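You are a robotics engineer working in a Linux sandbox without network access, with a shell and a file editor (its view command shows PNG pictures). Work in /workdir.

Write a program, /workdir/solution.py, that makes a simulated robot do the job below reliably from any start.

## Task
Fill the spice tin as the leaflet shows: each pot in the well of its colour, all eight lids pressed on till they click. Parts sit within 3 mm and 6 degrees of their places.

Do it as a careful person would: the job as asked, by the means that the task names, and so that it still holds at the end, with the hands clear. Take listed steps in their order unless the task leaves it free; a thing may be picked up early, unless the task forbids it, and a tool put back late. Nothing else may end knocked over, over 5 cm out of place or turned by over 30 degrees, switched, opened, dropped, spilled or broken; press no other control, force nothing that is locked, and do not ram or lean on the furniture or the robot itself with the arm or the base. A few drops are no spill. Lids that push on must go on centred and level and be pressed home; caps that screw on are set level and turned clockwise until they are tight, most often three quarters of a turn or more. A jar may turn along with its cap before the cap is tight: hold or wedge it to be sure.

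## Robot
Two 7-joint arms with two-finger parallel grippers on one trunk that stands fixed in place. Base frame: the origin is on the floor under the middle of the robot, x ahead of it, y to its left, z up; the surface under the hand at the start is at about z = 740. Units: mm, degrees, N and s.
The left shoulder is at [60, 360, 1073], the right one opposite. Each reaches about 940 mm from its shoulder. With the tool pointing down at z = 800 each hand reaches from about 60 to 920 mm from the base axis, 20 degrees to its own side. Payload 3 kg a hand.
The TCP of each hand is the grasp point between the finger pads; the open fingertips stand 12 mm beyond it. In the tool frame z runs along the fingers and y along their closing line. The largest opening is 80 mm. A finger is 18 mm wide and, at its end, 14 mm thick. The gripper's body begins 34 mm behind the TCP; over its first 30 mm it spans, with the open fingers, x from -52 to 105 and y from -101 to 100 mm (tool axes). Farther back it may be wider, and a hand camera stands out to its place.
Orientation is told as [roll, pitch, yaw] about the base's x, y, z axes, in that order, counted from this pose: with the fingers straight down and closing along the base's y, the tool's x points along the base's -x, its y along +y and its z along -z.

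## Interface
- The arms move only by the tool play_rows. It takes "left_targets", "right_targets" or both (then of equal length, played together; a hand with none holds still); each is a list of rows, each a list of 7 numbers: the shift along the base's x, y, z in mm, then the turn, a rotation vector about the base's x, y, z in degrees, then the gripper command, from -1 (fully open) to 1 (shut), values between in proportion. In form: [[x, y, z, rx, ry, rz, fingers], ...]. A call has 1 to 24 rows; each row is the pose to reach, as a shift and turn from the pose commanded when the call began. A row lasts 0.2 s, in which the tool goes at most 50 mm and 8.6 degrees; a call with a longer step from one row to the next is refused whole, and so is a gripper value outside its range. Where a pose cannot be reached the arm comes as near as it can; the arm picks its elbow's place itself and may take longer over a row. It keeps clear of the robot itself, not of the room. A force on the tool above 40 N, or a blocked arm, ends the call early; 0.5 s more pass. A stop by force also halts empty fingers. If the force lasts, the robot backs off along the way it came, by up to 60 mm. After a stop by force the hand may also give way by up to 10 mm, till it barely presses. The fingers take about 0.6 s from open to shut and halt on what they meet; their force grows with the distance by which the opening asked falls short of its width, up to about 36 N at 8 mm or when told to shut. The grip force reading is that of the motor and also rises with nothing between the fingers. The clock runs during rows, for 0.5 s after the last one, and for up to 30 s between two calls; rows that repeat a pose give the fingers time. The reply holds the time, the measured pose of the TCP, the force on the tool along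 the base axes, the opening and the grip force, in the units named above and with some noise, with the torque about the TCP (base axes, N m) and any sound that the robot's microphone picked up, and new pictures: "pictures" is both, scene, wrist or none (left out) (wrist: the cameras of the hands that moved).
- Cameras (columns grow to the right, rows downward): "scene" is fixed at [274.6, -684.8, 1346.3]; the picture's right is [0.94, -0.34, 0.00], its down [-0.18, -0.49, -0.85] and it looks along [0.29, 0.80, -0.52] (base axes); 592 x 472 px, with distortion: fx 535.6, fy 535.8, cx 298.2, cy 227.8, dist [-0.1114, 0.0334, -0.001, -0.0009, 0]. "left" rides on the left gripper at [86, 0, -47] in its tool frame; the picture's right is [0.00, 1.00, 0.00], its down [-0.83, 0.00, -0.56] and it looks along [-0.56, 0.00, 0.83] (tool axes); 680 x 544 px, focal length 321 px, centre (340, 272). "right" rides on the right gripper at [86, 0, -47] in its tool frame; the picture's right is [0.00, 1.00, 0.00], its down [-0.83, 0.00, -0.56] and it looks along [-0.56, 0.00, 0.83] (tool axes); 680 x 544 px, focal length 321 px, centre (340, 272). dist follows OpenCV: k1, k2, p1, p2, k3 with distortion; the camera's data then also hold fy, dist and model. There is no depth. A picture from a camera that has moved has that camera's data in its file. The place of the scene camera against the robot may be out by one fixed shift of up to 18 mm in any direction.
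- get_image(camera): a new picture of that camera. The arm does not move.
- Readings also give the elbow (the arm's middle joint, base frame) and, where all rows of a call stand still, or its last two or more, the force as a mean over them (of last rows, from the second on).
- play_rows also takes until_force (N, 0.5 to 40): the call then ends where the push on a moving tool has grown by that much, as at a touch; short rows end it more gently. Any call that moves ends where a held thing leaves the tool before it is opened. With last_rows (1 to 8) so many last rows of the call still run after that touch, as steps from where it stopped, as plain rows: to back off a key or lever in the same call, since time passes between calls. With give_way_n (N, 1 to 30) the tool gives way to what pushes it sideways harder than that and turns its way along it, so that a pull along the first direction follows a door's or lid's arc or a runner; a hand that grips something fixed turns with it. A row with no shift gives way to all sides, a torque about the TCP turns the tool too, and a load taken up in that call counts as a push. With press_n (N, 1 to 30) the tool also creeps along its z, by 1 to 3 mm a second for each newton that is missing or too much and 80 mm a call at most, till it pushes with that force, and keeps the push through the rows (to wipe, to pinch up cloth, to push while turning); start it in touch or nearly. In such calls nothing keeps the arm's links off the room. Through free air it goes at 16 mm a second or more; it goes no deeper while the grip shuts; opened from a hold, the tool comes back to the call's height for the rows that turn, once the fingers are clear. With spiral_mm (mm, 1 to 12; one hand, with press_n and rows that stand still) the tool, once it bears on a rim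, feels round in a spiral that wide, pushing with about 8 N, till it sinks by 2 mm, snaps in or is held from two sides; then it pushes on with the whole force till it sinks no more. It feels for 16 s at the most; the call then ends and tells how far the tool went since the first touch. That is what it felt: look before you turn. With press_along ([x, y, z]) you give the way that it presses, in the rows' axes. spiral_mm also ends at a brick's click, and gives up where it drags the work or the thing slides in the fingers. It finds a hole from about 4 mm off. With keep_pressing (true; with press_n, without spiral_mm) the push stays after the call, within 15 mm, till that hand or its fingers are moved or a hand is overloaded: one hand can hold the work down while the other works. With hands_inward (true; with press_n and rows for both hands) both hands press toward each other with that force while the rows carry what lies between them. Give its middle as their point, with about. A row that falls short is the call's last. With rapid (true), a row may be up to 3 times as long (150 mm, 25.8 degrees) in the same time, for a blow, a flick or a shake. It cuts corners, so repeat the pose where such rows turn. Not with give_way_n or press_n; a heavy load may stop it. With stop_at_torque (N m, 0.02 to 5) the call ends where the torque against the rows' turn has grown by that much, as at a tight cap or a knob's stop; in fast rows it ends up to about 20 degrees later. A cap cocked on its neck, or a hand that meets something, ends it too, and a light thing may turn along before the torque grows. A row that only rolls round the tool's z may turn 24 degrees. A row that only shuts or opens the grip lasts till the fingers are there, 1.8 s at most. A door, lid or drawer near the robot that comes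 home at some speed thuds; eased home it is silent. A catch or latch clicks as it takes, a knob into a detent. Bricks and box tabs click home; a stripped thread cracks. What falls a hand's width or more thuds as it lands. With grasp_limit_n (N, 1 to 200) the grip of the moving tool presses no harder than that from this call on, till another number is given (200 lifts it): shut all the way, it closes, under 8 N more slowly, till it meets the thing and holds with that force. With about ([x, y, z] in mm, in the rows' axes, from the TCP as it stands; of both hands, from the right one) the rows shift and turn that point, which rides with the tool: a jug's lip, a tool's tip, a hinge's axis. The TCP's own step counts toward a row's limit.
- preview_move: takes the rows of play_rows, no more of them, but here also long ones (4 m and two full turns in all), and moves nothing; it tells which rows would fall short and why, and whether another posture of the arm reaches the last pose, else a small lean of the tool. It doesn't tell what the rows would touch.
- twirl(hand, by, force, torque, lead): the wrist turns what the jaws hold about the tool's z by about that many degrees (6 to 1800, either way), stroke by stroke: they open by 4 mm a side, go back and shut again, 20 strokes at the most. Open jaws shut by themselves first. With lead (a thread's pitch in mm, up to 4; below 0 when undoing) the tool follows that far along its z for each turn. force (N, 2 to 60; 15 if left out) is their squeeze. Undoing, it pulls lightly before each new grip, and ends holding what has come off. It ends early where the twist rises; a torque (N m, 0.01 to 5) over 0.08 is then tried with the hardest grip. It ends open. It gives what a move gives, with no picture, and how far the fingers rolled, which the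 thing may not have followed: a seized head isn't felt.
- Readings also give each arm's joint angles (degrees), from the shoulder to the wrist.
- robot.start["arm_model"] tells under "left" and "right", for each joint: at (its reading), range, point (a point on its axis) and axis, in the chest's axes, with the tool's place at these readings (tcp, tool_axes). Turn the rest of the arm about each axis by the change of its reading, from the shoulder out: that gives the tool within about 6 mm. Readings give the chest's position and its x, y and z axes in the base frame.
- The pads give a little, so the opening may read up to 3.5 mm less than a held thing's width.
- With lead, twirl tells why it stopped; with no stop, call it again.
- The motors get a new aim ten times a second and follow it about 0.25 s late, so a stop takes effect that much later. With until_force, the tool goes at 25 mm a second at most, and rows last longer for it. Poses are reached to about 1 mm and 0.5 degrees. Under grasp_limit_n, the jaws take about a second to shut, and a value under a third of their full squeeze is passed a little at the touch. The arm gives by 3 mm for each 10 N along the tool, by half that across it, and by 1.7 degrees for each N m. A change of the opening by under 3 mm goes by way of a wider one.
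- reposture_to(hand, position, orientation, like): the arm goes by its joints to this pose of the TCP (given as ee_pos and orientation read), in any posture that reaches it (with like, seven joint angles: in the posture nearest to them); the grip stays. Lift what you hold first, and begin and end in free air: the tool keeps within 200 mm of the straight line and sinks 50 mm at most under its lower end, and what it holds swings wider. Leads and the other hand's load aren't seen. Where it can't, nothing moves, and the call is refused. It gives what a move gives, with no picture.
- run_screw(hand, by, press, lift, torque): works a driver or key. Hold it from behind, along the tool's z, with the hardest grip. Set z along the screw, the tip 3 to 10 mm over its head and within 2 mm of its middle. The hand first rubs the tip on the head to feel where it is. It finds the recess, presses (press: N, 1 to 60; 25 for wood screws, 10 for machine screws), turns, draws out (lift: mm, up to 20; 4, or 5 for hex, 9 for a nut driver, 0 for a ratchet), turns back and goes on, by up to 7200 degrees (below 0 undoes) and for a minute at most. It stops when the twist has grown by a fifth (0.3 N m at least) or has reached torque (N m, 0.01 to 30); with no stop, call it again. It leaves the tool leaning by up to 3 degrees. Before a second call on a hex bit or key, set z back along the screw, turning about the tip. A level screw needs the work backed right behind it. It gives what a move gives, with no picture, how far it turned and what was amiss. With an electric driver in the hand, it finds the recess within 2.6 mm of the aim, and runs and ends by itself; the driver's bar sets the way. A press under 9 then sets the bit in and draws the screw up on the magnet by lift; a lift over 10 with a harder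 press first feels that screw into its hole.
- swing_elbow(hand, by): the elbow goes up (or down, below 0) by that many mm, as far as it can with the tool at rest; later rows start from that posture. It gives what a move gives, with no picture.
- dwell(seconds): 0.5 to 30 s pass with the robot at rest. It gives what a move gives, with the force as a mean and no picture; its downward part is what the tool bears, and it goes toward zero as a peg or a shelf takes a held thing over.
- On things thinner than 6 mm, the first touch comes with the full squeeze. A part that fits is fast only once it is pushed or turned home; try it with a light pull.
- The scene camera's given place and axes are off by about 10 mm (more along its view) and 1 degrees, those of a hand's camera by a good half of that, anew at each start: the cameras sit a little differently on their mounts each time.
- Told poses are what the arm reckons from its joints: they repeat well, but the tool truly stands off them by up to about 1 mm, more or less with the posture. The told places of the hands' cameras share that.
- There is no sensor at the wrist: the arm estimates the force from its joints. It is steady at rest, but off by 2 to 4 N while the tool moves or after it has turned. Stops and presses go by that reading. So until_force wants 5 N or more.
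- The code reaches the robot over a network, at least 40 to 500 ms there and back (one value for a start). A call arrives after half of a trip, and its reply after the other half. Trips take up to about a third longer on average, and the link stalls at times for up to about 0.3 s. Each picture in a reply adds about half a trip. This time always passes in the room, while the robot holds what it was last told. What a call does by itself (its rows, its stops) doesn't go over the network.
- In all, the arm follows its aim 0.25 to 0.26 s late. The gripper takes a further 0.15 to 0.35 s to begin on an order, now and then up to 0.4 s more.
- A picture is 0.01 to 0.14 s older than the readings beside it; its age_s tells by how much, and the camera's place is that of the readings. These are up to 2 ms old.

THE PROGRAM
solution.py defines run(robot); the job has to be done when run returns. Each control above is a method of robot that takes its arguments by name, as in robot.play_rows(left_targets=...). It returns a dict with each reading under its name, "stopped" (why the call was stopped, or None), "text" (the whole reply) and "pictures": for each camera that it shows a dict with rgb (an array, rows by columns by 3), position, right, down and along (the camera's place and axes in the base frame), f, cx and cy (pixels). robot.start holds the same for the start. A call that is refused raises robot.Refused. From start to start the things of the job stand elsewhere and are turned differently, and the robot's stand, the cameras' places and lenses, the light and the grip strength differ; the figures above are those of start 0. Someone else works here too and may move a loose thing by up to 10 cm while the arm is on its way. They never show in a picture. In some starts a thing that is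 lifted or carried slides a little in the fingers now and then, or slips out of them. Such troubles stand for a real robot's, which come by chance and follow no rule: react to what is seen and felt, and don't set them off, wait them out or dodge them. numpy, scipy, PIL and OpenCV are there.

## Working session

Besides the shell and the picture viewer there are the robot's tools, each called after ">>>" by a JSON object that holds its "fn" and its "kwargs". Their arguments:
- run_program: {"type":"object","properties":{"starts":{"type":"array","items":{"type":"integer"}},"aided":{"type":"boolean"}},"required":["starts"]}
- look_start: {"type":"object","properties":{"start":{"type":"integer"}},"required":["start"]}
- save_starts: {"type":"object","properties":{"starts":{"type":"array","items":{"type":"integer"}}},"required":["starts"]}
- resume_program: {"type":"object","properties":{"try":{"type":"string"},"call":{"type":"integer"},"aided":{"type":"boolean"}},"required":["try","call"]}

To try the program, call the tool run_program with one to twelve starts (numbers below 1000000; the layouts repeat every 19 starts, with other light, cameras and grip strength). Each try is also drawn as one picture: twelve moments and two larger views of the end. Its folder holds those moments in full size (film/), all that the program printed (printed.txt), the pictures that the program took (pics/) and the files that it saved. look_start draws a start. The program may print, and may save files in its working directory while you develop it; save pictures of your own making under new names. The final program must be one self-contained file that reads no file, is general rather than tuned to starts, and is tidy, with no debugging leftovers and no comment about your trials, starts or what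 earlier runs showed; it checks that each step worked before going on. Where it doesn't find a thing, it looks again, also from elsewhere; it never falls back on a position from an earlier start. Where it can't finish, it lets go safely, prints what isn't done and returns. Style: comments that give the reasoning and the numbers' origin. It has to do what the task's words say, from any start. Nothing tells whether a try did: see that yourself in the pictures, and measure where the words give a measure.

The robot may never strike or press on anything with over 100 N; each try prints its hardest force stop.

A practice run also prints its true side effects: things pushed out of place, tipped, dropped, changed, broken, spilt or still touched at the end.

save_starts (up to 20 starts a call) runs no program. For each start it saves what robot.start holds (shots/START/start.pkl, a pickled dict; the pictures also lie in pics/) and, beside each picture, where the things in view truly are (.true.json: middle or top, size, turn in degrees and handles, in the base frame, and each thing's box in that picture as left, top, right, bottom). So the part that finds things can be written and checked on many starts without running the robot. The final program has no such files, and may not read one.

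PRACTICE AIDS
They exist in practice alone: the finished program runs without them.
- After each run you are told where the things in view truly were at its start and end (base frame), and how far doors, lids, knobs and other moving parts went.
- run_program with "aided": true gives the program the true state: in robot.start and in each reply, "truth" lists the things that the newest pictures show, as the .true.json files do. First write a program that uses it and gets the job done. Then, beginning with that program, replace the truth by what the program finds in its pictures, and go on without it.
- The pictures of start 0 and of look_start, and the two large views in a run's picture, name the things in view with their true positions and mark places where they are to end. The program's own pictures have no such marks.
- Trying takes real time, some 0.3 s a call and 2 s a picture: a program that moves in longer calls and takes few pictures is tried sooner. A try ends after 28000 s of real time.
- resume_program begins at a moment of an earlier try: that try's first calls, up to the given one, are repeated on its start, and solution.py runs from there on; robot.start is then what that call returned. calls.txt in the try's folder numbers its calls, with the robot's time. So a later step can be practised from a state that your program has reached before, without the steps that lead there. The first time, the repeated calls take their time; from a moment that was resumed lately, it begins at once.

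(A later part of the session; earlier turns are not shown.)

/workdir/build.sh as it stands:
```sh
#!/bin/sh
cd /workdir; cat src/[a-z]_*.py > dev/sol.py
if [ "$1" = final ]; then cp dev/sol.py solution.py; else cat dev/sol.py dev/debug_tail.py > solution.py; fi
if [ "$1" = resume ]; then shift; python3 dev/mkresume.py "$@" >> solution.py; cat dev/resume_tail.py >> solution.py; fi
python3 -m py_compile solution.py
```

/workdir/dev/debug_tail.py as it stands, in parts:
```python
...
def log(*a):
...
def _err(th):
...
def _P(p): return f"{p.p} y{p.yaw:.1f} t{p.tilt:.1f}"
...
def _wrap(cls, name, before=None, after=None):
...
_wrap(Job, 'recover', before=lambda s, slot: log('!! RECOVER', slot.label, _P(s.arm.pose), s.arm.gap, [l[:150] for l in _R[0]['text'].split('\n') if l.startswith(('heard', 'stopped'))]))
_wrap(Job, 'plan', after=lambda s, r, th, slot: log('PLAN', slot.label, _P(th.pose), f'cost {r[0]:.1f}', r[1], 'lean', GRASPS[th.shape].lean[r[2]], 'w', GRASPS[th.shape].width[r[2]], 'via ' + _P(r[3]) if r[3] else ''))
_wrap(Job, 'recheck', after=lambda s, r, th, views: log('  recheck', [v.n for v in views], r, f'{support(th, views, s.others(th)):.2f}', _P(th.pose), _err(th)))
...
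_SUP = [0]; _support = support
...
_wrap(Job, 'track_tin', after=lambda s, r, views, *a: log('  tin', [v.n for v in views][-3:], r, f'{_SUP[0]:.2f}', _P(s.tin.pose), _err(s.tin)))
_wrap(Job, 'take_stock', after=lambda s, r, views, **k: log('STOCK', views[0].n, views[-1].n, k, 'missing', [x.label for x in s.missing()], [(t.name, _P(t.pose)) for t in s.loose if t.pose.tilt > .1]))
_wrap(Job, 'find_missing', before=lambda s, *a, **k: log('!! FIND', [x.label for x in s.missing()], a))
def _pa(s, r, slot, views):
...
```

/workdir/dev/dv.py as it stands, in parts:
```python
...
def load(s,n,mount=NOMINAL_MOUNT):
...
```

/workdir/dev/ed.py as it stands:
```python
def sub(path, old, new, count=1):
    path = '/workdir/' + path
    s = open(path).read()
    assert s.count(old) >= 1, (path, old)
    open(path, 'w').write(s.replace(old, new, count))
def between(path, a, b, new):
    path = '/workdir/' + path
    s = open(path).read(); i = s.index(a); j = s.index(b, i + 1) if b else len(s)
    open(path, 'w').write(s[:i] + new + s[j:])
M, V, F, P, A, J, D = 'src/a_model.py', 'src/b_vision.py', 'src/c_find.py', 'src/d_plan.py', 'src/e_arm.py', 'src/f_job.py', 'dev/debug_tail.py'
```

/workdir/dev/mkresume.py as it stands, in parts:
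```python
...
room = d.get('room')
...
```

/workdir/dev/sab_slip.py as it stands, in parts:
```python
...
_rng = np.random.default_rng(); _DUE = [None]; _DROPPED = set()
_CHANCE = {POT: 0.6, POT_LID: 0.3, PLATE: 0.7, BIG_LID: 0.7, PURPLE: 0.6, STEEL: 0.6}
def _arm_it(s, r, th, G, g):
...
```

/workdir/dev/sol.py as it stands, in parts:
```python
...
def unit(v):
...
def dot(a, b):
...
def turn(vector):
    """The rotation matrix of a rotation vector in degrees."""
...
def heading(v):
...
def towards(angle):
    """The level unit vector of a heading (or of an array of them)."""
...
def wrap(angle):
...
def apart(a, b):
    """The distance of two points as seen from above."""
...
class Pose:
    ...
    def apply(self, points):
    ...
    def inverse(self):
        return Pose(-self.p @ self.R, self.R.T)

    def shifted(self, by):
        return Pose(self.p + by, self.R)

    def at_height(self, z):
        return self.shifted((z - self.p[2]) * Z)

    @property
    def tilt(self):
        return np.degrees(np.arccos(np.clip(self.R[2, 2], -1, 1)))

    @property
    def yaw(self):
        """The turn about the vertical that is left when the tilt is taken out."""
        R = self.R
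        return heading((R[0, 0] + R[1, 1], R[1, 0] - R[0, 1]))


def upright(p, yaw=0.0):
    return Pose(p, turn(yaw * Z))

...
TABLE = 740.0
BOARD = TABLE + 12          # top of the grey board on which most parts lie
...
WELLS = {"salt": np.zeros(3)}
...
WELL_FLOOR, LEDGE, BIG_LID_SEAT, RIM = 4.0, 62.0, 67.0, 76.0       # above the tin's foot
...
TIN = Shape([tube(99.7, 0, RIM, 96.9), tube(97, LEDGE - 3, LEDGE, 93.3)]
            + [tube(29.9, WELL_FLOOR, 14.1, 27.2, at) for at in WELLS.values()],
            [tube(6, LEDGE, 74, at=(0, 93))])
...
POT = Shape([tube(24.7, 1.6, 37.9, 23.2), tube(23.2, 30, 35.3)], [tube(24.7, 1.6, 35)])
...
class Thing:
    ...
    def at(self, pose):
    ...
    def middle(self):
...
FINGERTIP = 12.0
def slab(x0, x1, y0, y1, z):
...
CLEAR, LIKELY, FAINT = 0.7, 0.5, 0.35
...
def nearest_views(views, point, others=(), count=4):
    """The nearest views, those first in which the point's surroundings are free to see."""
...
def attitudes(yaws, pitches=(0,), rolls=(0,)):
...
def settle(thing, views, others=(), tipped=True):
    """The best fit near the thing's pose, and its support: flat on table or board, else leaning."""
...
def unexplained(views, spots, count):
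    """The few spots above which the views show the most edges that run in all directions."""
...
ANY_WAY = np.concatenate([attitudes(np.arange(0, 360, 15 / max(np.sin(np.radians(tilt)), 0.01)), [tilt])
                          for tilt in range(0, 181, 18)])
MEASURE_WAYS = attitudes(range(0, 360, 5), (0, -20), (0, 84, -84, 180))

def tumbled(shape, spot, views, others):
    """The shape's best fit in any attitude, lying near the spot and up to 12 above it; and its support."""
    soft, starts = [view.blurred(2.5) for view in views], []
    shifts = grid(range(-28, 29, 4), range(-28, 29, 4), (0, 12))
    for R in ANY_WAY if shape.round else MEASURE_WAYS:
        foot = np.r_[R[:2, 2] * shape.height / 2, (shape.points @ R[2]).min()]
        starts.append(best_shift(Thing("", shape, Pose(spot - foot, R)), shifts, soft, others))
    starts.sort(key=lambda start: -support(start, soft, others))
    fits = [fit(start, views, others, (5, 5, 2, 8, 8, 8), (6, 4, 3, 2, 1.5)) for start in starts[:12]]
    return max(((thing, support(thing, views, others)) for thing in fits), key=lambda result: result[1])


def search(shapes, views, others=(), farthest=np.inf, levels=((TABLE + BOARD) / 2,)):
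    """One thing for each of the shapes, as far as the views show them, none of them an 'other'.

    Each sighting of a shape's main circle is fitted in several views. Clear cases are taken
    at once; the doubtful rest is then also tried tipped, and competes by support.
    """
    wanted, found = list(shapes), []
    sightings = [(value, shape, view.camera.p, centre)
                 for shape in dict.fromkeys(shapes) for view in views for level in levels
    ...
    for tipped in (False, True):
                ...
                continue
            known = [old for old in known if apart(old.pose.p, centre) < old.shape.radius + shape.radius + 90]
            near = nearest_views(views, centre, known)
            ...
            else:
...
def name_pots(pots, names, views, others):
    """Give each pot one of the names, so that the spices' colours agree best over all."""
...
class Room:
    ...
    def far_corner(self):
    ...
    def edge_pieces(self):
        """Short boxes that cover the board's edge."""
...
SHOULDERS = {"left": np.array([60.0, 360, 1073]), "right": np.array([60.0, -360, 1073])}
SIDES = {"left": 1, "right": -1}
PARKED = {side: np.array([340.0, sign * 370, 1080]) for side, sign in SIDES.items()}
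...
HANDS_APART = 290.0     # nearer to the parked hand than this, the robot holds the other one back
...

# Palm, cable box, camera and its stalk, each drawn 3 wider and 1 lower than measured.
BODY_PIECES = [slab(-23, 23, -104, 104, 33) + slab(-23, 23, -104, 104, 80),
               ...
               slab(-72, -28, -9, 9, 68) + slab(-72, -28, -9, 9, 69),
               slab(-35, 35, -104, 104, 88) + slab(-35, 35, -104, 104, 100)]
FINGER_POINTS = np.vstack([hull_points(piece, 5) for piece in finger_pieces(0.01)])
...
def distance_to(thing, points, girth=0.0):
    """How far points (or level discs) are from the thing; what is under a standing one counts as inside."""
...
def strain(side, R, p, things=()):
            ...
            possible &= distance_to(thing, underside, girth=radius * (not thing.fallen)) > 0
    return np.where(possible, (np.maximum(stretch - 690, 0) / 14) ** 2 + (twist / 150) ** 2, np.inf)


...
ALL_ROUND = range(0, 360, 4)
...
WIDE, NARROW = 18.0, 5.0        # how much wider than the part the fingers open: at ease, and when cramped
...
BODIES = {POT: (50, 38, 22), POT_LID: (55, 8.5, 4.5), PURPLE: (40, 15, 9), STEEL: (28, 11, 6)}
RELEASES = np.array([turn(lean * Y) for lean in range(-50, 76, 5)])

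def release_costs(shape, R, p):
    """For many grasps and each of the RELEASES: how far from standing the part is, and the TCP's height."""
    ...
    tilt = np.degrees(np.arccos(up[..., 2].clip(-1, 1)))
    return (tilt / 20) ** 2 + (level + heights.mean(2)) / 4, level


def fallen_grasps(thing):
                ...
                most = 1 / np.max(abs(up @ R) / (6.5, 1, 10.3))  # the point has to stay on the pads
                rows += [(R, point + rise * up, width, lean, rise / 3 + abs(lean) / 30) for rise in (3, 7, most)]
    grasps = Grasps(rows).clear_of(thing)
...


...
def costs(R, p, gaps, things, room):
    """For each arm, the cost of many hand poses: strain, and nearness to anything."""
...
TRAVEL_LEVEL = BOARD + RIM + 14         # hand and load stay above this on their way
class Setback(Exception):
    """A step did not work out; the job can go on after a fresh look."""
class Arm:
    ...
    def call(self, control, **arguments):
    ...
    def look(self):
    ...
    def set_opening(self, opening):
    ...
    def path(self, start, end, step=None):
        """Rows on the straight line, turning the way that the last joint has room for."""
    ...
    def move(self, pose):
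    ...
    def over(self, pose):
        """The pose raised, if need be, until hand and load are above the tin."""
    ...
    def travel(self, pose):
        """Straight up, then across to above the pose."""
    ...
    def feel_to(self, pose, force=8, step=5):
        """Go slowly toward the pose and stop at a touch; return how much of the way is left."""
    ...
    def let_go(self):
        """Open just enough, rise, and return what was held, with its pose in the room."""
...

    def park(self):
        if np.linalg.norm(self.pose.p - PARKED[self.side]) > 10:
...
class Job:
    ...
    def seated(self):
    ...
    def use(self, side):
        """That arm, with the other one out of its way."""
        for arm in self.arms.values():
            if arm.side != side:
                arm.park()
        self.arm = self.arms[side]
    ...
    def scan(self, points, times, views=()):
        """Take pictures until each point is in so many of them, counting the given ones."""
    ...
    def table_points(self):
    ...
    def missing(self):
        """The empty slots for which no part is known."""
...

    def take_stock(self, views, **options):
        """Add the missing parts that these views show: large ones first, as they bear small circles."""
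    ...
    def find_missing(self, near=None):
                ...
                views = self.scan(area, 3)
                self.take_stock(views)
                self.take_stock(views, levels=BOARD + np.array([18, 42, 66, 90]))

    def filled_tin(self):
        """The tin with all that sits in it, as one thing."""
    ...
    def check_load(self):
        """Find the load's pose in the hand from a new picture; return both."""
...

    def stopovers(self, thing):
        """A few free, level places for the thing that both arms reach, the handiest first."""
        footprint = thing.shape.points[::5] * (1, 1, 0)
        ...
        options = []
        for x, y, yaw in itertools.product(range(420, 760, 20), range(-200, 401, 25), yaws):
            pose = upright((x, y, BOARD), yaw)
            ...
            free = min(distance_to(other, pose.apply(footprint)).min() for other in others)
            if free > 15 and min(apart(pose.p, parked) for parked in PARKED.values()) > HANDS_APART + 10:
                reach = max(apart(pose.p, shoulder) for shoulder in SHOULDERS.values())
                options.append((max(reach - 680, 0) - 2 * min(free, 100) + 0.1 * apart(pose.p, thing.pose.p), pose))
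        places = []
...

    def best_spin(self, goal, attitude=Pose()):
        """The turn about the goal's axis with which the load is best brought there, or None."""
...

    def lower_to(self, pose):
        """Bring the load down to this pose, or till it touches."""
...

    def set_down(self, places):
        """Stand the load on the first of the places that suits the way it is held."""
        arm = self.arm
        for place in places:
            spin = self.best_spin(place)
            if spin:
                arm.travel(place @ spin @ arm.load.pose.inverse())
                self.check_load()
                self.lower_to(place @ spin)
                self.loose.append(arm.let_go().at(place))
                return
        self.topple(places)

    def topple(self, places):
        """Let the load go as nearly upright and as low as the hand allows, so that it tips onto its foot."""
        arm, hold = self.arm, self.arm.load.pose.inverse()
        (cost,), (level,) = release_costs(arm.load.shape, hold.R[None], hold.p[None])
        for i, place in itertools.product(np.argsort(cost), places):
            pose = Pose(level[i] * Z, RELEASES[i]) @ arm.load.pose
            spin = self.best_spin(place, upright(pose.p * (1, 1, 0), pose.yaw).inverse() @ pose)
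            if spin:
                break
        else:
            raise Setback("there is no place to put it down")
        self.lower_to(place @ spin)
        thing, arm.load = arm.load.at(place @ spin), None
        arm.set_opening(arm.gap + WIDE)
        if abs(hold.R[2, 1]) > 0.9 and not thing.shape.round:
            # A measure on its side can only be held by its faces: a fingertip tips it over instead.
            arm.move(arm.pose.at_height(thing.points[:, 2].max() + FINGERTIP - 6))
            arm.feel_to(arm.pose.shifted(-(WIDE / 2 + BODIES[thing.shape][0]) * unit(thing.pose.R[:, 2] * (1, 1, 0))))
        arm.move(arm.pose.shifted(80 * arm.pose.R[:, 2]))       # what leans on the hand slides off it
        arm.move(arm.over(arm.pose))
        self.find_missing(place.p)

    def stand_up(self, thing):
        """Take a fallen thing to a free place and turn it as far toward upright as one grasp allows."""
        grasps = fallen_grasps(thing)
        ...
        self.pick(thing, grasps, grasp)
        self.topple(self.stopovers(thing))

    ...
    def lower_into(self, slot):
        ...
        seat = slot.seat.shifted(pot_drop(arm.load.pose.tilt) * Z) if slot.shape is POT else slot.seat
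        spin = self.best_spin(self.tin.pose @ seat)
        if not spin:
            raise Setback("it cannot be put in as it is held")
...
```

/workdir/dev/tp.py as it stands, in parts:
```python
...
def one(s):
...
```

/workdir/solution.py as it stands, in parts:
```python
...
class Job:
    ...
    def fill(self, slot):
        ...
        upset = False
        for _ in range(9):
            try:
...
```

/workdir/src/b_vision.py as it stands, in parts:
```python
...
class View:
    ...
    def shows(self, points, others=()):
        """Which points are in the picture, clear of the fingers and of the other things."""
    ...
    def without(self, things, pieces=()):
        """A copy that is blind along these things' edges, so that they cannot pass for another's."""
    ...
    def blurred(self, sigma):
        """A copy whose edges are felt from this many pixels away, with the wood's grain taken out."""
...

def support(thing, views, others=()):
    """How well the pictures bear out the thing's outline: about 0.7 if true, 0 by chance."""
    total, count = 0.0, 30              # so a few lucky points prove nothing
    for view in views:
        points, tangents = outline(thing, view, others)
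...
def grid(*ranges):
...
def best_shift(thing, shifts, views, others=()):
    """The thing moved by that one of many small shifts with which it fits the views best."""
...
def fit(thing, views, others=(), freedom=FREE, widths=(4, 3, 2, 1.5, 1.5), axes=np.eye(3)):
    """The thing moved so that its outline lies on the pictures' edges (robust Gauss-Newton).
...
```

View /tmp/a.png

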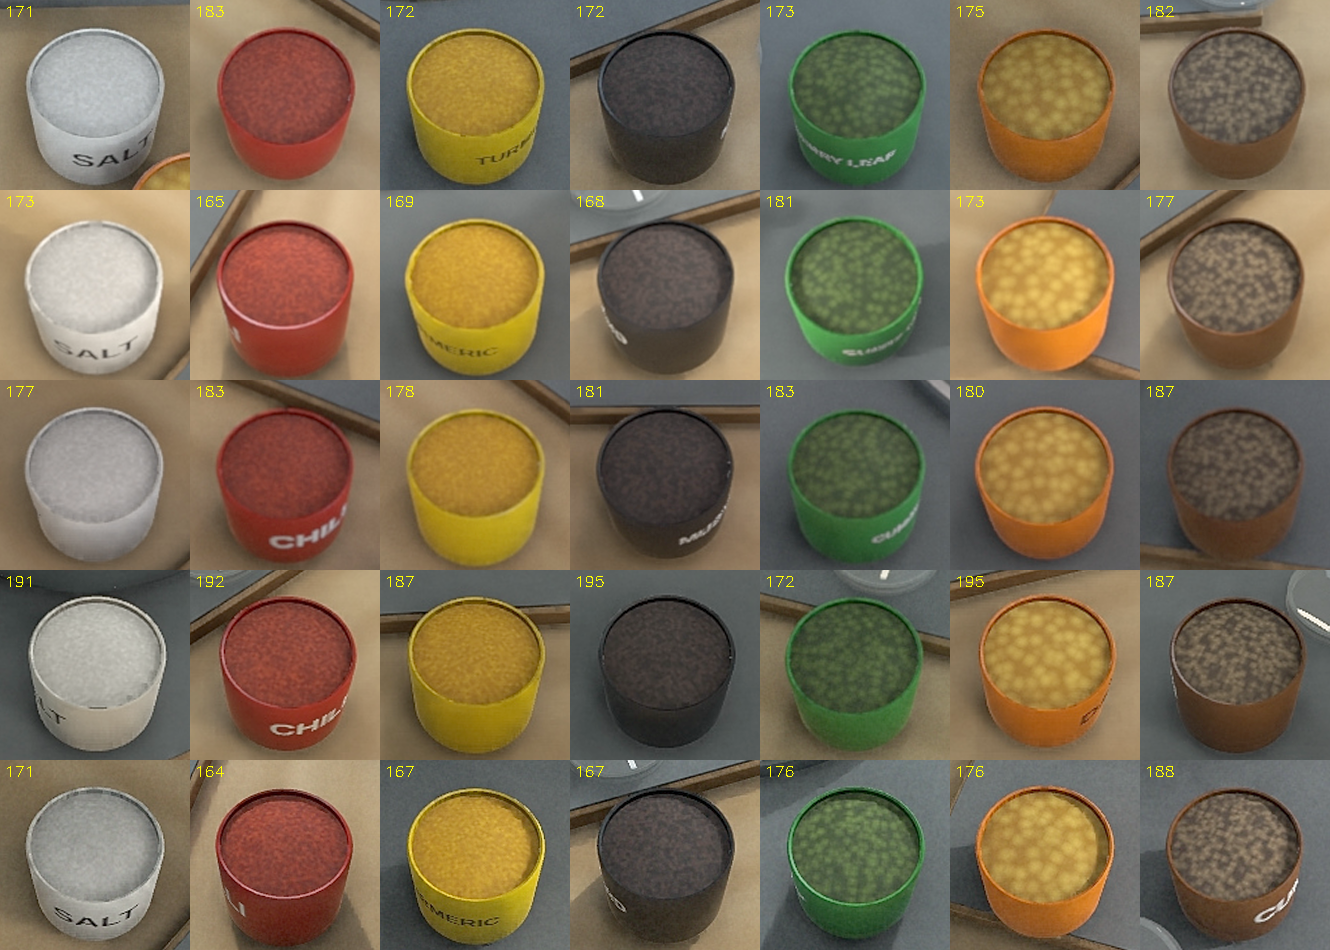

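```bash
cd /workdir && python3 - <<'E'
import sys; sys.path.insert(0,'dev')
from ed import *
sub(V,'''def support(thing, views, others=()):
    """How well the pictures bear out the thing's outline: about 0.7 if true, 0 by chance."""
    total, count = 0.0, 30              # so a few lucky points prove nothing
''','''def support(thing, views, others=(), doubt=30):
    """How well the pictures bear out the thing's outline: about 0.7 if true, 0 by chance.

    Doubt is a number of points counted as blank, so that a few lucky ones prove nothing.
    """
    total, count = 0.0, doubt
''')
between(F,'def tumbled','def search','''def tumbled(shape, spot, shifts, views, others):
    """The best fits of the shape in any attitude, lying on the spot moved by one of the shifts."""
    soft = [view.blurred(2.2 * view.focal / np.linalg.norm(view.camera.p - spot)) for view in views]
    starts = []
    for R in ANY_WAY if shape.round else MEASURE_WAYS:
        foot = np.r_[R[:2, 2] * shape.height / 2, (shape.points @ R[2]).min()]
        starts.append(best_shift(Thing("", shape, Pose(spot - foot, R)), shifts, soft, others))
    starts.sort(key=lambda start: -support(start, soft, others, 300))
    fits = [fit(start, views, others, (5, 5, 2, 8, 8, 8), (7, 5, 3, 2, 1.5)) for start in starts[:12]]
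    return max(fits, key=lambda thing: support(thing, views, others, 300) * has_room(thing, others))


def has_room(thing, others):
    """Whether the thing could really be there, and not in the table or in another part."""
    return thing.points[:, 2].min() > TABLE - 5 and not any(
        np.linalg.norm(thing.middle - other.middle) < 15 or distance_to(other, thing.points).min() < -7
        for other in others if not other.shape.large)


def nearby(things, point, shape):
    return [thing for thing in things if apart(thing.pose.p, point) < thing.shape.radius + shape.radius + 90]


''')
sub(F,"known = [old for old in known if apart(old.pose.p, centre) < old.shape.radius + shape.radius + 90]","known = nearby(known, centre, shape)")
sub(F,"The best fits of the shape in any","The best fit of the shape in any")
sub(P,'''# Palm, cable box, camera and its stalk, each drawn''','''# Palm, cable box, camera, its stalk, back of the hand and last link, each drawn''')
sub(P,'''slab(-35, 35, -104, 104, 100)]''','''slab(-35, 35, -104, 104, 100),
               slab(-46, 46, -30, 30, 100) + slab(-52, 52, -30, 30, 200)]''')
sub(P,'''    return np.where(possible, (np.maximum(stretch - 690, 0) / 14) ** 2 + (twist / 150) ** 2, np.inf)
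''','''    # A steep lean has to bend away from the forearm; sideways or back, it flips the wrist over.
    steep = np.maximum(np.degrees(np.arccos(axis[:, 2].clip(-1, 1))) - 35, 0) / 10
    awkward = 8 * (1 - dot(hinge, unit(np.cross(forearm, Z))) ** 2) + (np.maximum(30 - bend, 0) / 10) ** 2
    return np.where(possible, (np.maximum(stretch - 690, 0) / 14) ** 2 + (twist / 150) ** 2 + steep * awkward, np.inf)
''')
sub(P,'''RELEASES = np.array([turn(lean * Y) for lean in range(-50, 76, 5)])''','''RELEASE_LEANS = np.arange(-50, 66, 5)
RELEASES = turn(np.outer(RELEASE_LEANS, Y))''')
sub(P,'''    return (tilt / 20) ** 2 + (level + heights.mean(2)) / 4, level''','''    return (tilt / 20) ** 2 + (RELEASE_LEANS / 40) ** 2 + (level + heights.mean(2)) / 4, level''')
sub(P,"rise / 3 + abs(lean) / 30)","rise / 3 + (lean / 35) ** 2)")
between(A,'    def park(self)',None,'''    @property
    def flipped(self):
        """Whether a steep lean has turned the forearm over, which the planner does not reckon with."""
        return abs(self.readings[self.side + "_joint angles"][4]) > 100

    def park(self):
        if np.linalg.norm(self.pose.p - PARKED[self.side]) > 10:
            self.travel(Pose(PARKED[self.side]))
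        if self.flipped:
            with contextlib.suppress(self.robot.Refused):
                self.call("reposture_to", hand=self.side, position=PARKED[self.side].tolist(),
                          orientation=[0, 0, 0], like=[0, -45, 0, 160, 0, 60, 0])
''')
sub(J,'''            if arm.side != side:
                arm.park()''','''            if arm.side != side or arm.flipped:
                arm.park()''')
between(J,'    def take_stock','    def filled_tin','''    def standing(self, views, **options):
        """The missing parts that the views show about upright: large ones first, as they bear small circles."""
        leaflet = self.room.far_corner[0] + 12                  # its drawings can pass for parts
        for large in (True, False):
            shapes = [slot.shape for slot in self.missing() if slot.shape.large == large]
            yield from search(shapes, views, self.others(), leaflet, **options)

    def blinkered(self, views):
        return [view.without(self.others(), self.room.edge_pieces()) for view in views]

    def suspects(self, views, area):
        """What may be a missing part: standing on the table, on other things, or lying any way."""
        yield from self.standing(views)
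        yield from self.standing(views, levels=BOARD + np.array([18, 42, 66, 90]))
        shapes = [shape for shape in BODIES if any(slot.shape is shape for slot in self.missing())]
        if not shapes:
            return
        views, guesses = self.blinkered(views), []
        spots = (area[:, None] * (1, 1, 0) + grid((-10, 0, 10), (-10, 0, 10), [TABLE])).reshape(-1, 3)
        spots = spots[apart(spots.T, self.tin.pose.p) > TIN.radius + 10]
        plain = [view.without([], [thing.points for thing in self.loose if thing.shape.radius < 30]) for view in views]
        floors = {self.tin.pose.p[2] + WELL_FLOOR, *(thing.points[:, 2].max().round() - 10 for thing in self.seated())}
        in_tin = [(*self.tin.pose.apply(0.8 * at)[:2], z) for at in WELLS.values() for z in sorted(floors)[-2:]]
        for spot, shape in itertools.product(np.array(unexplained(plain, spots, 6) + in_tin), shapes):
            others = nearby(self.others(), spot, shape)
            if apart(area.T, spot).min() < 40:
                near = nearest_views(views, spot + 20 * Z, others)
                guess = tumbled(shape, spot, grid(range(-28, 29, 4), range(-28, 29, 4), (0, 12)), near, others)
                guesses.append((support(guess, near, others), guess))
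        guesses.sort(key=lambda entry: -entry[0])
        yield from (guess for value, guess in guesses[:4] if value > FAINT)

    def views_round(self, thing):
        """Close, slanting views of the thing from both of its ends and both sides, as far as the arms reach."""
        views, swerves = [], np.arange(-40, 41, 10)
        for angle in sorted(wrap(heading(thing.pose.R[:, 2]) + np.arange(0, 360, 90))):
            R, p = attitudes(angle + swerves), thing.middle - 40 * towards(angle + swerves)
            p[:, 2] = max(thing.middle[2] + 75, TRAVEL_LEVEL + FINGERTIP)
            cost, side, i = min((cost + abs(swerves[i]) / 8 + 3 * (side != self.arm.side), side, i)
                                for side, table in costs(R, p, np.full(len(p), 80), self.others(), self.room).items()
                                for i, cost in enumerate(table))
            if cost < np.inf:
                self.use(side).travel(Pose(p[i], R[i]))
                views.append(self.arm.look())
        return views

    def add(self, thing):
        thing.name = next(slot.name for slot in self.missing() if slot.shape is thing.shape)
        self.loose.append(thing)

    def name_new_pots(self, old, views):
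        names = {thing.name for thing in (*old, *self.seated())}
        name_pots([thing for thing in self.loose if thing.shape is POT and thing not in old],
                  [name for name in WELLS if name not in names], views, self.others())

    def search_area(self, area):
        """Scan the area, forget what is no longer there, and look closely at whatever may be a missing part."""
        views, close = self.scan(area, 3), []
        self.loose = [thing for thing in self.loose if not is_gone(thing, views, self.others(thing))]
        old = list(self.loose)
        for thing in self.suspects(views, area):
            if any(slot.shape is thing.shape for slot in self.missing()):
                if not thing.shape.large:
                    close += self.views_round(thing)
                    thing = identify(thing, self.blinkered(views + close), self.others())
                if thing:
                    self.add(thing)
        self.name_new_pots(old, views + close)

    def find_missing(self, near=None):
        """Search round where something was last; failing that, the whole table."""
        points = self.table_points()
        for area in ([] if near is None else [points[apart(points.T, near) < 170]]) + [points]:
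            if self.missing() and len(area):
                self.search_area(area)

''')
sub(J,'''        self.take_stock(views)
        self.find_missing()
''','''        for thing in self.standing(views):
            self.add(thing)
        self.name_new_pots([], views)
        self.find_missing()
''')
sub(F,'def has_room','''def identify(suspect, views, others):
    """The part as close views show it in the suspect's place, or None if there is none."""
    others = nearby(others, suspect.middle, suspect.shape)
    views = nearest_views(views, suspect.middle, others)
    spot = np.r_[suspect.middle[:2], max(suspect.points[:, 2].min(), TABLE + 8)]
    thing = tumbled(suspect.shape, spot, grid(range(-15, 16, 3), range(-15, 16, 3), range(-8, 9, 4)), views, others)
    if thing.shape is POT:                                      # its two ends differ only by the recess
        overturned = fit(thing.at(thing.pose @ Pose(POT.height * Z, turn(180 * X))), views, others)
        thing = max(thing, overturned, key=lambda guess: support(guess, views, others))
    if not thing.fallen:
        thing = settle(thing, views, others, tipped=False)[0]
    return thing if support(thing, views, others) > 0.45 and has_room(thing, others) else None


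def is_gone(thing, views, others):
    """Whether near views have the thing's place in sight, and yet do not show it."""
    views = [view for view in nearest_views(views, thing.middle, others, 3)
             if view.shows(thing.points, others).mean() > 0.7 and np.linalg.norm(view.camera.p - thing.middle) < 400]
    return len(views) > 1 and support(fit(thing, views, others, (2, 2, 1, 1, 1, 2)), views, others) < FAINT


def has_room''')
sub(J,'''    def stopovers(self, thing):
        """A few free, level places for the thing that both arms reach, the handiest first."""''','''    def stopovers(self, thing, side=None):
        """A few free, level places for the thing, the handiest first: for both arms, or close to the one."""
        sides, handy = ([side], 480) if side else (SIDES, 680)''')
sub(J,"range(-200, 401, 25), yaws","range(-300, 451, 25), yaws")
sub(J,'''            if free > 15 and min(apart(pose.p, parked) for parked in PARKED.values()) > HANDS_APART + 10:
                reach = max(apart(pose.p, shoulder) for shoulder in SHOULDERS.values())
                options.append((max(reach - 680, 0)''','''            if free > 15 and min(apart(pose.p, PARKED[s] * (1, -1, 1)) for s in sides) > HANDS_APART + 10:
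                reach = max(apart(pose.p, SHOULDERS[s]) for s in sides)
                options.append((max(reach - handy, 0)''')
between(J,'    def best_spin','    def lower_to','''    def best_spin(self, goal, attitude=None):
        """The least cost of bringing the load to the goal, and the load's turn about the goal's axis for it."""
        arm = self.arm
        spins = [upright((0, 0, 0), spin) @ (attitude or Pose())
                 for spin in (ALL_ROUND if arm.load.shape.round or attitude else (0,))]
        poses = [goal @ spin @ arm.load.pose.inverse() for spin in spins]
        R, p = np.array([pose.R for pose in poses]), np.array([pose.p for pose in poses])
        cost = costs(R, p, np.full(len(p), arm.gap + NARROW), self.others(), self.room)[arm.side]
        return cost.min(), spins[cost.argmin()]

''')
between(J,'    def set_down','    def stand_up','''    def set_down(self, places):
        """Stand the load on the first of the places that suits the way it is held."""
        arm = self.arm
        for place in places:
            cost, spin = self.best_spin(place)
            if cost < np.inf:
                arm.travel(place @ spin @ arm.load.pose.inverse())
                self.check_load()
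                self.lower_to(place @ spin)
                self.loose.append(arm.let_go().at(place))
                return
        self.topple()

    def topple(self):
        """Let the load go as nearly upright and as low as the hand allows, so that it tips onto its foot."""
        arm, hold, options = self.arm, self.arm.load.pose.inverse(), []
        (release,), (level,) = release_costs(arm.load.shape, hold.R[None], hold.p[None])
        places = self.stopovers(arm.load.at(arm.pose @ arm.load.pose), arm.side)
        for i, place in itertools.product(np.argsort(release)[:8], places):
            pose = Pose(level[i] * Z, RELEASES[i]) @ arm.load.pose
            cost, spin = self.best_spin(place, upright(pose.p * (1, 1, 0), pose.yaw).inverse() @ pose)
            options.append((release[i] + cost + places.index(place) / 5, place @ spin))
        cost, pose = min(options, key=lambda option: option[0], default=(np.inf, None))
        if cost == np.inf:
            raise Setback("there is no place to put it down")
        self.lower_to(pose)
        thing, arm.load = arm.load.at(pose), None
        arm.set_opening(arm.gap + WIDE)
        if abs(hold.R[2, 1]) > 0.9 and not thing.shape.round:
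            # A measure on its side can only be held by its faces: a fingertip tips it over instead.
            arm.move(arm.pose.at_height(thing.points[:, 2].max() + FINGERTIP - 6))
            arm.feel_to(arm.pose.shifted(-(WIDE / 2 + BODIES[thing.shape][0]) * unit(thing.pose.R[:, 2] * (1, 1, 0))))
        arm.move(arm.pose.shifted(50 * arm.pose.R[:, 2]))       # what leans on the hand slides off it
        arm.travel(upright(arm.pose.p, arm.pose.yaw))
        self.find_missing(pose.p)

''')
sub(J,"self.topple(self.stopovers(thing))","self.topple()")
sub(J,'''        spin = self.best_spin(self.tin.pose @ seat)
        if not spin:''','''        cost, spin = self.best_spin(self.tin.pose @ seat)
        if cost == np.inf:''')
between(D,"_wrap(Job, 'take_stock'","_wrap(Job, 'find_missing'",'''_wrap(Job, 'scan', after=lambda s, r, *a: r and log('STOCK', r[0].n, r[-1].n, {}))
_wrap(Job, 'name_new_pots', after=lambda s, r, old, views: log('  new', [(t.name, _P(t.pose)) for t in s.loose if t not in old and (old or t.pose.tilt > .1)], 'missing', [x.label for x in s.missing()]))
_identify = identify
def identify(suspect, views, others):
    r = _identify(suspect, views, others)
    log('!! IDENT', [v.n for v in nearest_views(views, suspect.middle, others)], _P(suspect.pose), f'{_SUP[0]:.2f}', *((_P(r.pose), _err(r)) if r else [None]))
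    _pk.dump(([k for k in ('POT', 'POT_LID', 'PURPLE', 'STEEL') if globals()[k] is suspect.shape][0], suspect.pose.p, suspect.pose.R, [v.n for v in views], r and (r.pose.p, r.pose.R)), open(f'id{views[-1].n:03d}.pkl', 'wb'))
    return r
_gone = is_gone
def is_gone(thing, views, others):
    r = _gone(thing, views, others)
    if r: log('!! GONE', thing.name, _P(thing.pose), f'{_SUP[0]:.2f}')
    return r
_Q = lambda s: np.int32(_R[0][s.arm.side + '_joint angles'])
_wrap(Job, 'stand_up', before=lambda s, th: log('!! STAND UP', th.name, _P(th.pose)))
_wrap(Job, 'lower_to', after=lambda s, r, pose: log('  lowered', _P(pose), 'hand', s.arm.side, _P(s.arm.pose), _Q(s), _R[0][s.arm.side + '_elbow']))
''')
sub(D,"_wrap(Job, 'plan', after=lambda s, r, th, slot: log(","_QUIET = [0]\n_wrap(Job, 'room_for', before=lambda *a: _QUIET.append(1), after=lambda *a: _QUIET.pop())\n_wrap(Job, 'plan', after=lambda s, r, th, slot: _QUIET[-1] or log(")
E
./build.sh; cat dev/td.py dev/tp.py dev/resume_tail.py dev/mkresume.py
```

```text
from dv import *
import time
cv2.setNumThreads(1)
KIND={'round spice tin':'tin','notched inner plate':'plate','big round lid':'big','purple measure':'purple','small steel measure':'steel','pot lid':'lid'}
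SH=dict(tin=TIN,plate=PLATE,big=BIG_LID,pot=POT,lid=POT_LID,purple=PURPLE,steel=STEEL)
MID=dict(tin=(0,0,38),plate=(0,0,10.3),big=(0,0,23.5),pot=(0,0,19),lid=(0,0,12),purple=(34,0,7.4),steel=(37,0,5.4))
def one(s):
  vs=[mload(s,n) for n in SURVEY]; others=[]; o=f'{s} '; t=time.time(); out=[]
  F=search([TIN,PLATE,BIG_LID],vs); F+=search([POT]*7+[POT_LID]*7+[PURPLE,STEEL],vs,F)
  for name,sh in SH.items():
    Q=[]
    for th in F:
      if th.shape is sh:
        oth=[x for x in F if x is not th]; q=support(th,nearest_views(vs,th.middle,oth),oth); Q.append(q); out.append((name,th.pose.p,th.pose.R,q))
    if sh.radius<90: o+=f'{name}{len(Q)} {min(Q+[9]):.2f} '
  for tr in truths(s):
    k=KIND.get(tr['name'],'pot' if tr['name'].endswith('pot') else None)
    if k:
        e,tl=min([(999,0)]+[(np.linalg.norm(Pose(p,R).apply(MID[k])-tr['centre']),Pose(p,R).tilt) for n,p,R,q in out if n==k])
        if e>2.6 or abs(tl-tr['tilt'])>2.5: o+=f"\n   !{tr['name']} {tr['centre']} {e:.1f} tilt {tl:.1f}/{tr['tilt']}"
  pickle.dump(out,open(f'found{s}.pkl','wb'))
  return o+f' {time.time()-t:.0f}s'
if __name__=='__main__':
    from multiprocessing import Pool
    for o in Pool(2).imap(one,[int(a) for a in sys.argv[1:]] or range(19,38)): print(o,flush=True)
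import time
from dv import *
from td import SH
NAME=dict(tin='tin',plate='inner plate',big='big lid',lid='pot lid',purple='purple measure',steel='steel measure',pot='')
def world(s):
    vs=[mload(s,n) for n in SURVEY]; F=[Thing(NAME[n],SH[n],Pose(p,R)) for n,p,R,q in pickle.load(open(f'/workdir/dev/found{s}.pkl','rb'))]; tr=truths(s)
    F[0]=tin=turned_by_colour(F[0],nearest_views(vs,F[0].middle)); room=Room(vs[-2:],tin)
    pots=[f for f in F if f.shape is POT]; name_pots(pots,list(WELLS),vs,F)
    for t in tr:
        if t['name'].endswith(' pot'): assert min(pots,key=lambda f:apart(f.pose.p,t['centre'])).name==t['name'][:-4]
        if 'tin' in t['name']: assert abs(wrap(t['yaw']-tin.pose.yaw))<1.5
    if s==29: F.append(Thing('steel measure',STEEL,upright((913,239,752),87)))
    class R: start={}
    j=Job(R); j.tin=F[0]; j.loose=F[1:]; j.room=room
    return j
def order(j):
    ff=lambda slots: sorted(slots,key=lambda slot:-j.part_in(slot).pose.p[0])
    return (j.pots[0],*ff(j.pots[1:]),*ff(j.lids),j.plate,*j.measures,j.big_lid)
def one(s):
    j=world(s); o=f'{s} back {j.room.far_corner[0]:.0f} max x {max(t.middle[0] for t in j.loose):.0f} '; t0=time.time()
    for slot in order(j):
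        for k in range(4):
            th=j.choose(slot); c,side,i,stop=j.plan(th,slot); G=GRASPS[th.shape]
            if c>18 and slot in j.measures:
                by=j.room_for(th,slot,c); o+=f'| {slot.label} {c:.0f} slide {by} '
                if by is not None: j.tin.pose=j.tin.pose.shifted(by); continue
            if c>9 or stop: o+=f'| {slot.label} {c:.0f}{side[0]}{G.lean[i]}w{G.width[i]:.0f} '+(f'via {stop.p} ' if stop else '')
            if stop: th.pose=stop; continue
            break
        j.loose.remove(th); slot.filled=True
    return o+f'{time.time()-t0:.0f}s'
if __name__=='__main__':
    from multiprocessing import Pool
    for o in Pool(2).imap(one,[int(a) for a in sys.argv[1:]] or range(19,38)): print(o,flush=True)
def _survey(self):
    S = {'tin': TIN, 'pot lid': POT_LID, "inner plate": PLATE, "big lid": BIG_LID, "purple measure": PURPLE, "steel measure": STEEL}
    W = [Thing(t[0], S.get(t[0], POT), Pose(t[1], np.array(t[2]))) for t in _RESUME['world']]
    self.tin = W.pop(0); self.tin_home = np.array(_RESUME['mounts']['home'])
    for slot, done in zip(self.slots, _RESUME['done']):
        if done: slot.filled = bool(W.pop(0))
    self.loose = W
    self.room = Room.__new__(Room); self.room.middle = np.array(_RESUME['room'])
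    for side, arm in self.arms.items():
        arm.mount = Pose(_RESUME['mounts'][side][0], np.array(_RESUME['mounts'][side][1])); arm.opening = min(80, arm.gap)
Job.survey = _survey
import sys, pickle, glob, base64
run, n = sys.argv[1], int(sys.argv[2])
mounts = {}
for f in sorted(glob.glob(f'/workdir/runs/{run}/v*.pkl'))[:n]:
    d = pickle.load(open(f, 'rb')); mounts[d['side']] = d['mount']
    if d['world'] and 'home' not in mounts: mounts['home'] = d['world'][0][1]
L = lambda x: [L(y) for y in x] if isinstance(x, (list, tuple)) else x.tolist() if hasattr(x, 'tolist') else x
room = d.get('room')
if room is None: room = [float(x) for x in sys.argv[3:5]]
print('_RESUME =', repr(dict(mounts={k: L(v) for k, v in mounts.items()}, world=L(d['world']), done=d['done'], room=L(room))))
calls = [l.split()[0] for l in open(f'/workdir/runs/{run}/calls.txt') if 'get_image' in l]
print('resume at call', calls[n - 1], 'load', d['load'] and d['load'][0], file=sys.stderr)
```

```bash
cd /workdir && ./build.sh && sed -i 's/POT: 0.6, POT_LID: 0.3/POT: 0.75, POT_LID: 0.3/' dev/sab_slip.py && cat dev/sab_slip.py >> solution.py && sed -i 's/for _ in range(9):/for _ in range(7):/' solution.py && mkdir -p /tmp/reg && cp dev/*.py dev/*.pkl /tmp/reg/ && cd dev && (nohup sh -c 'python3 td.py > /tmp/td.txt 2>&1; python3 tp.py > /tmp/tp.txt 2>&1' >/dev/null 2>&1 &) ; sleep 1
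```

```text
(no output)
```

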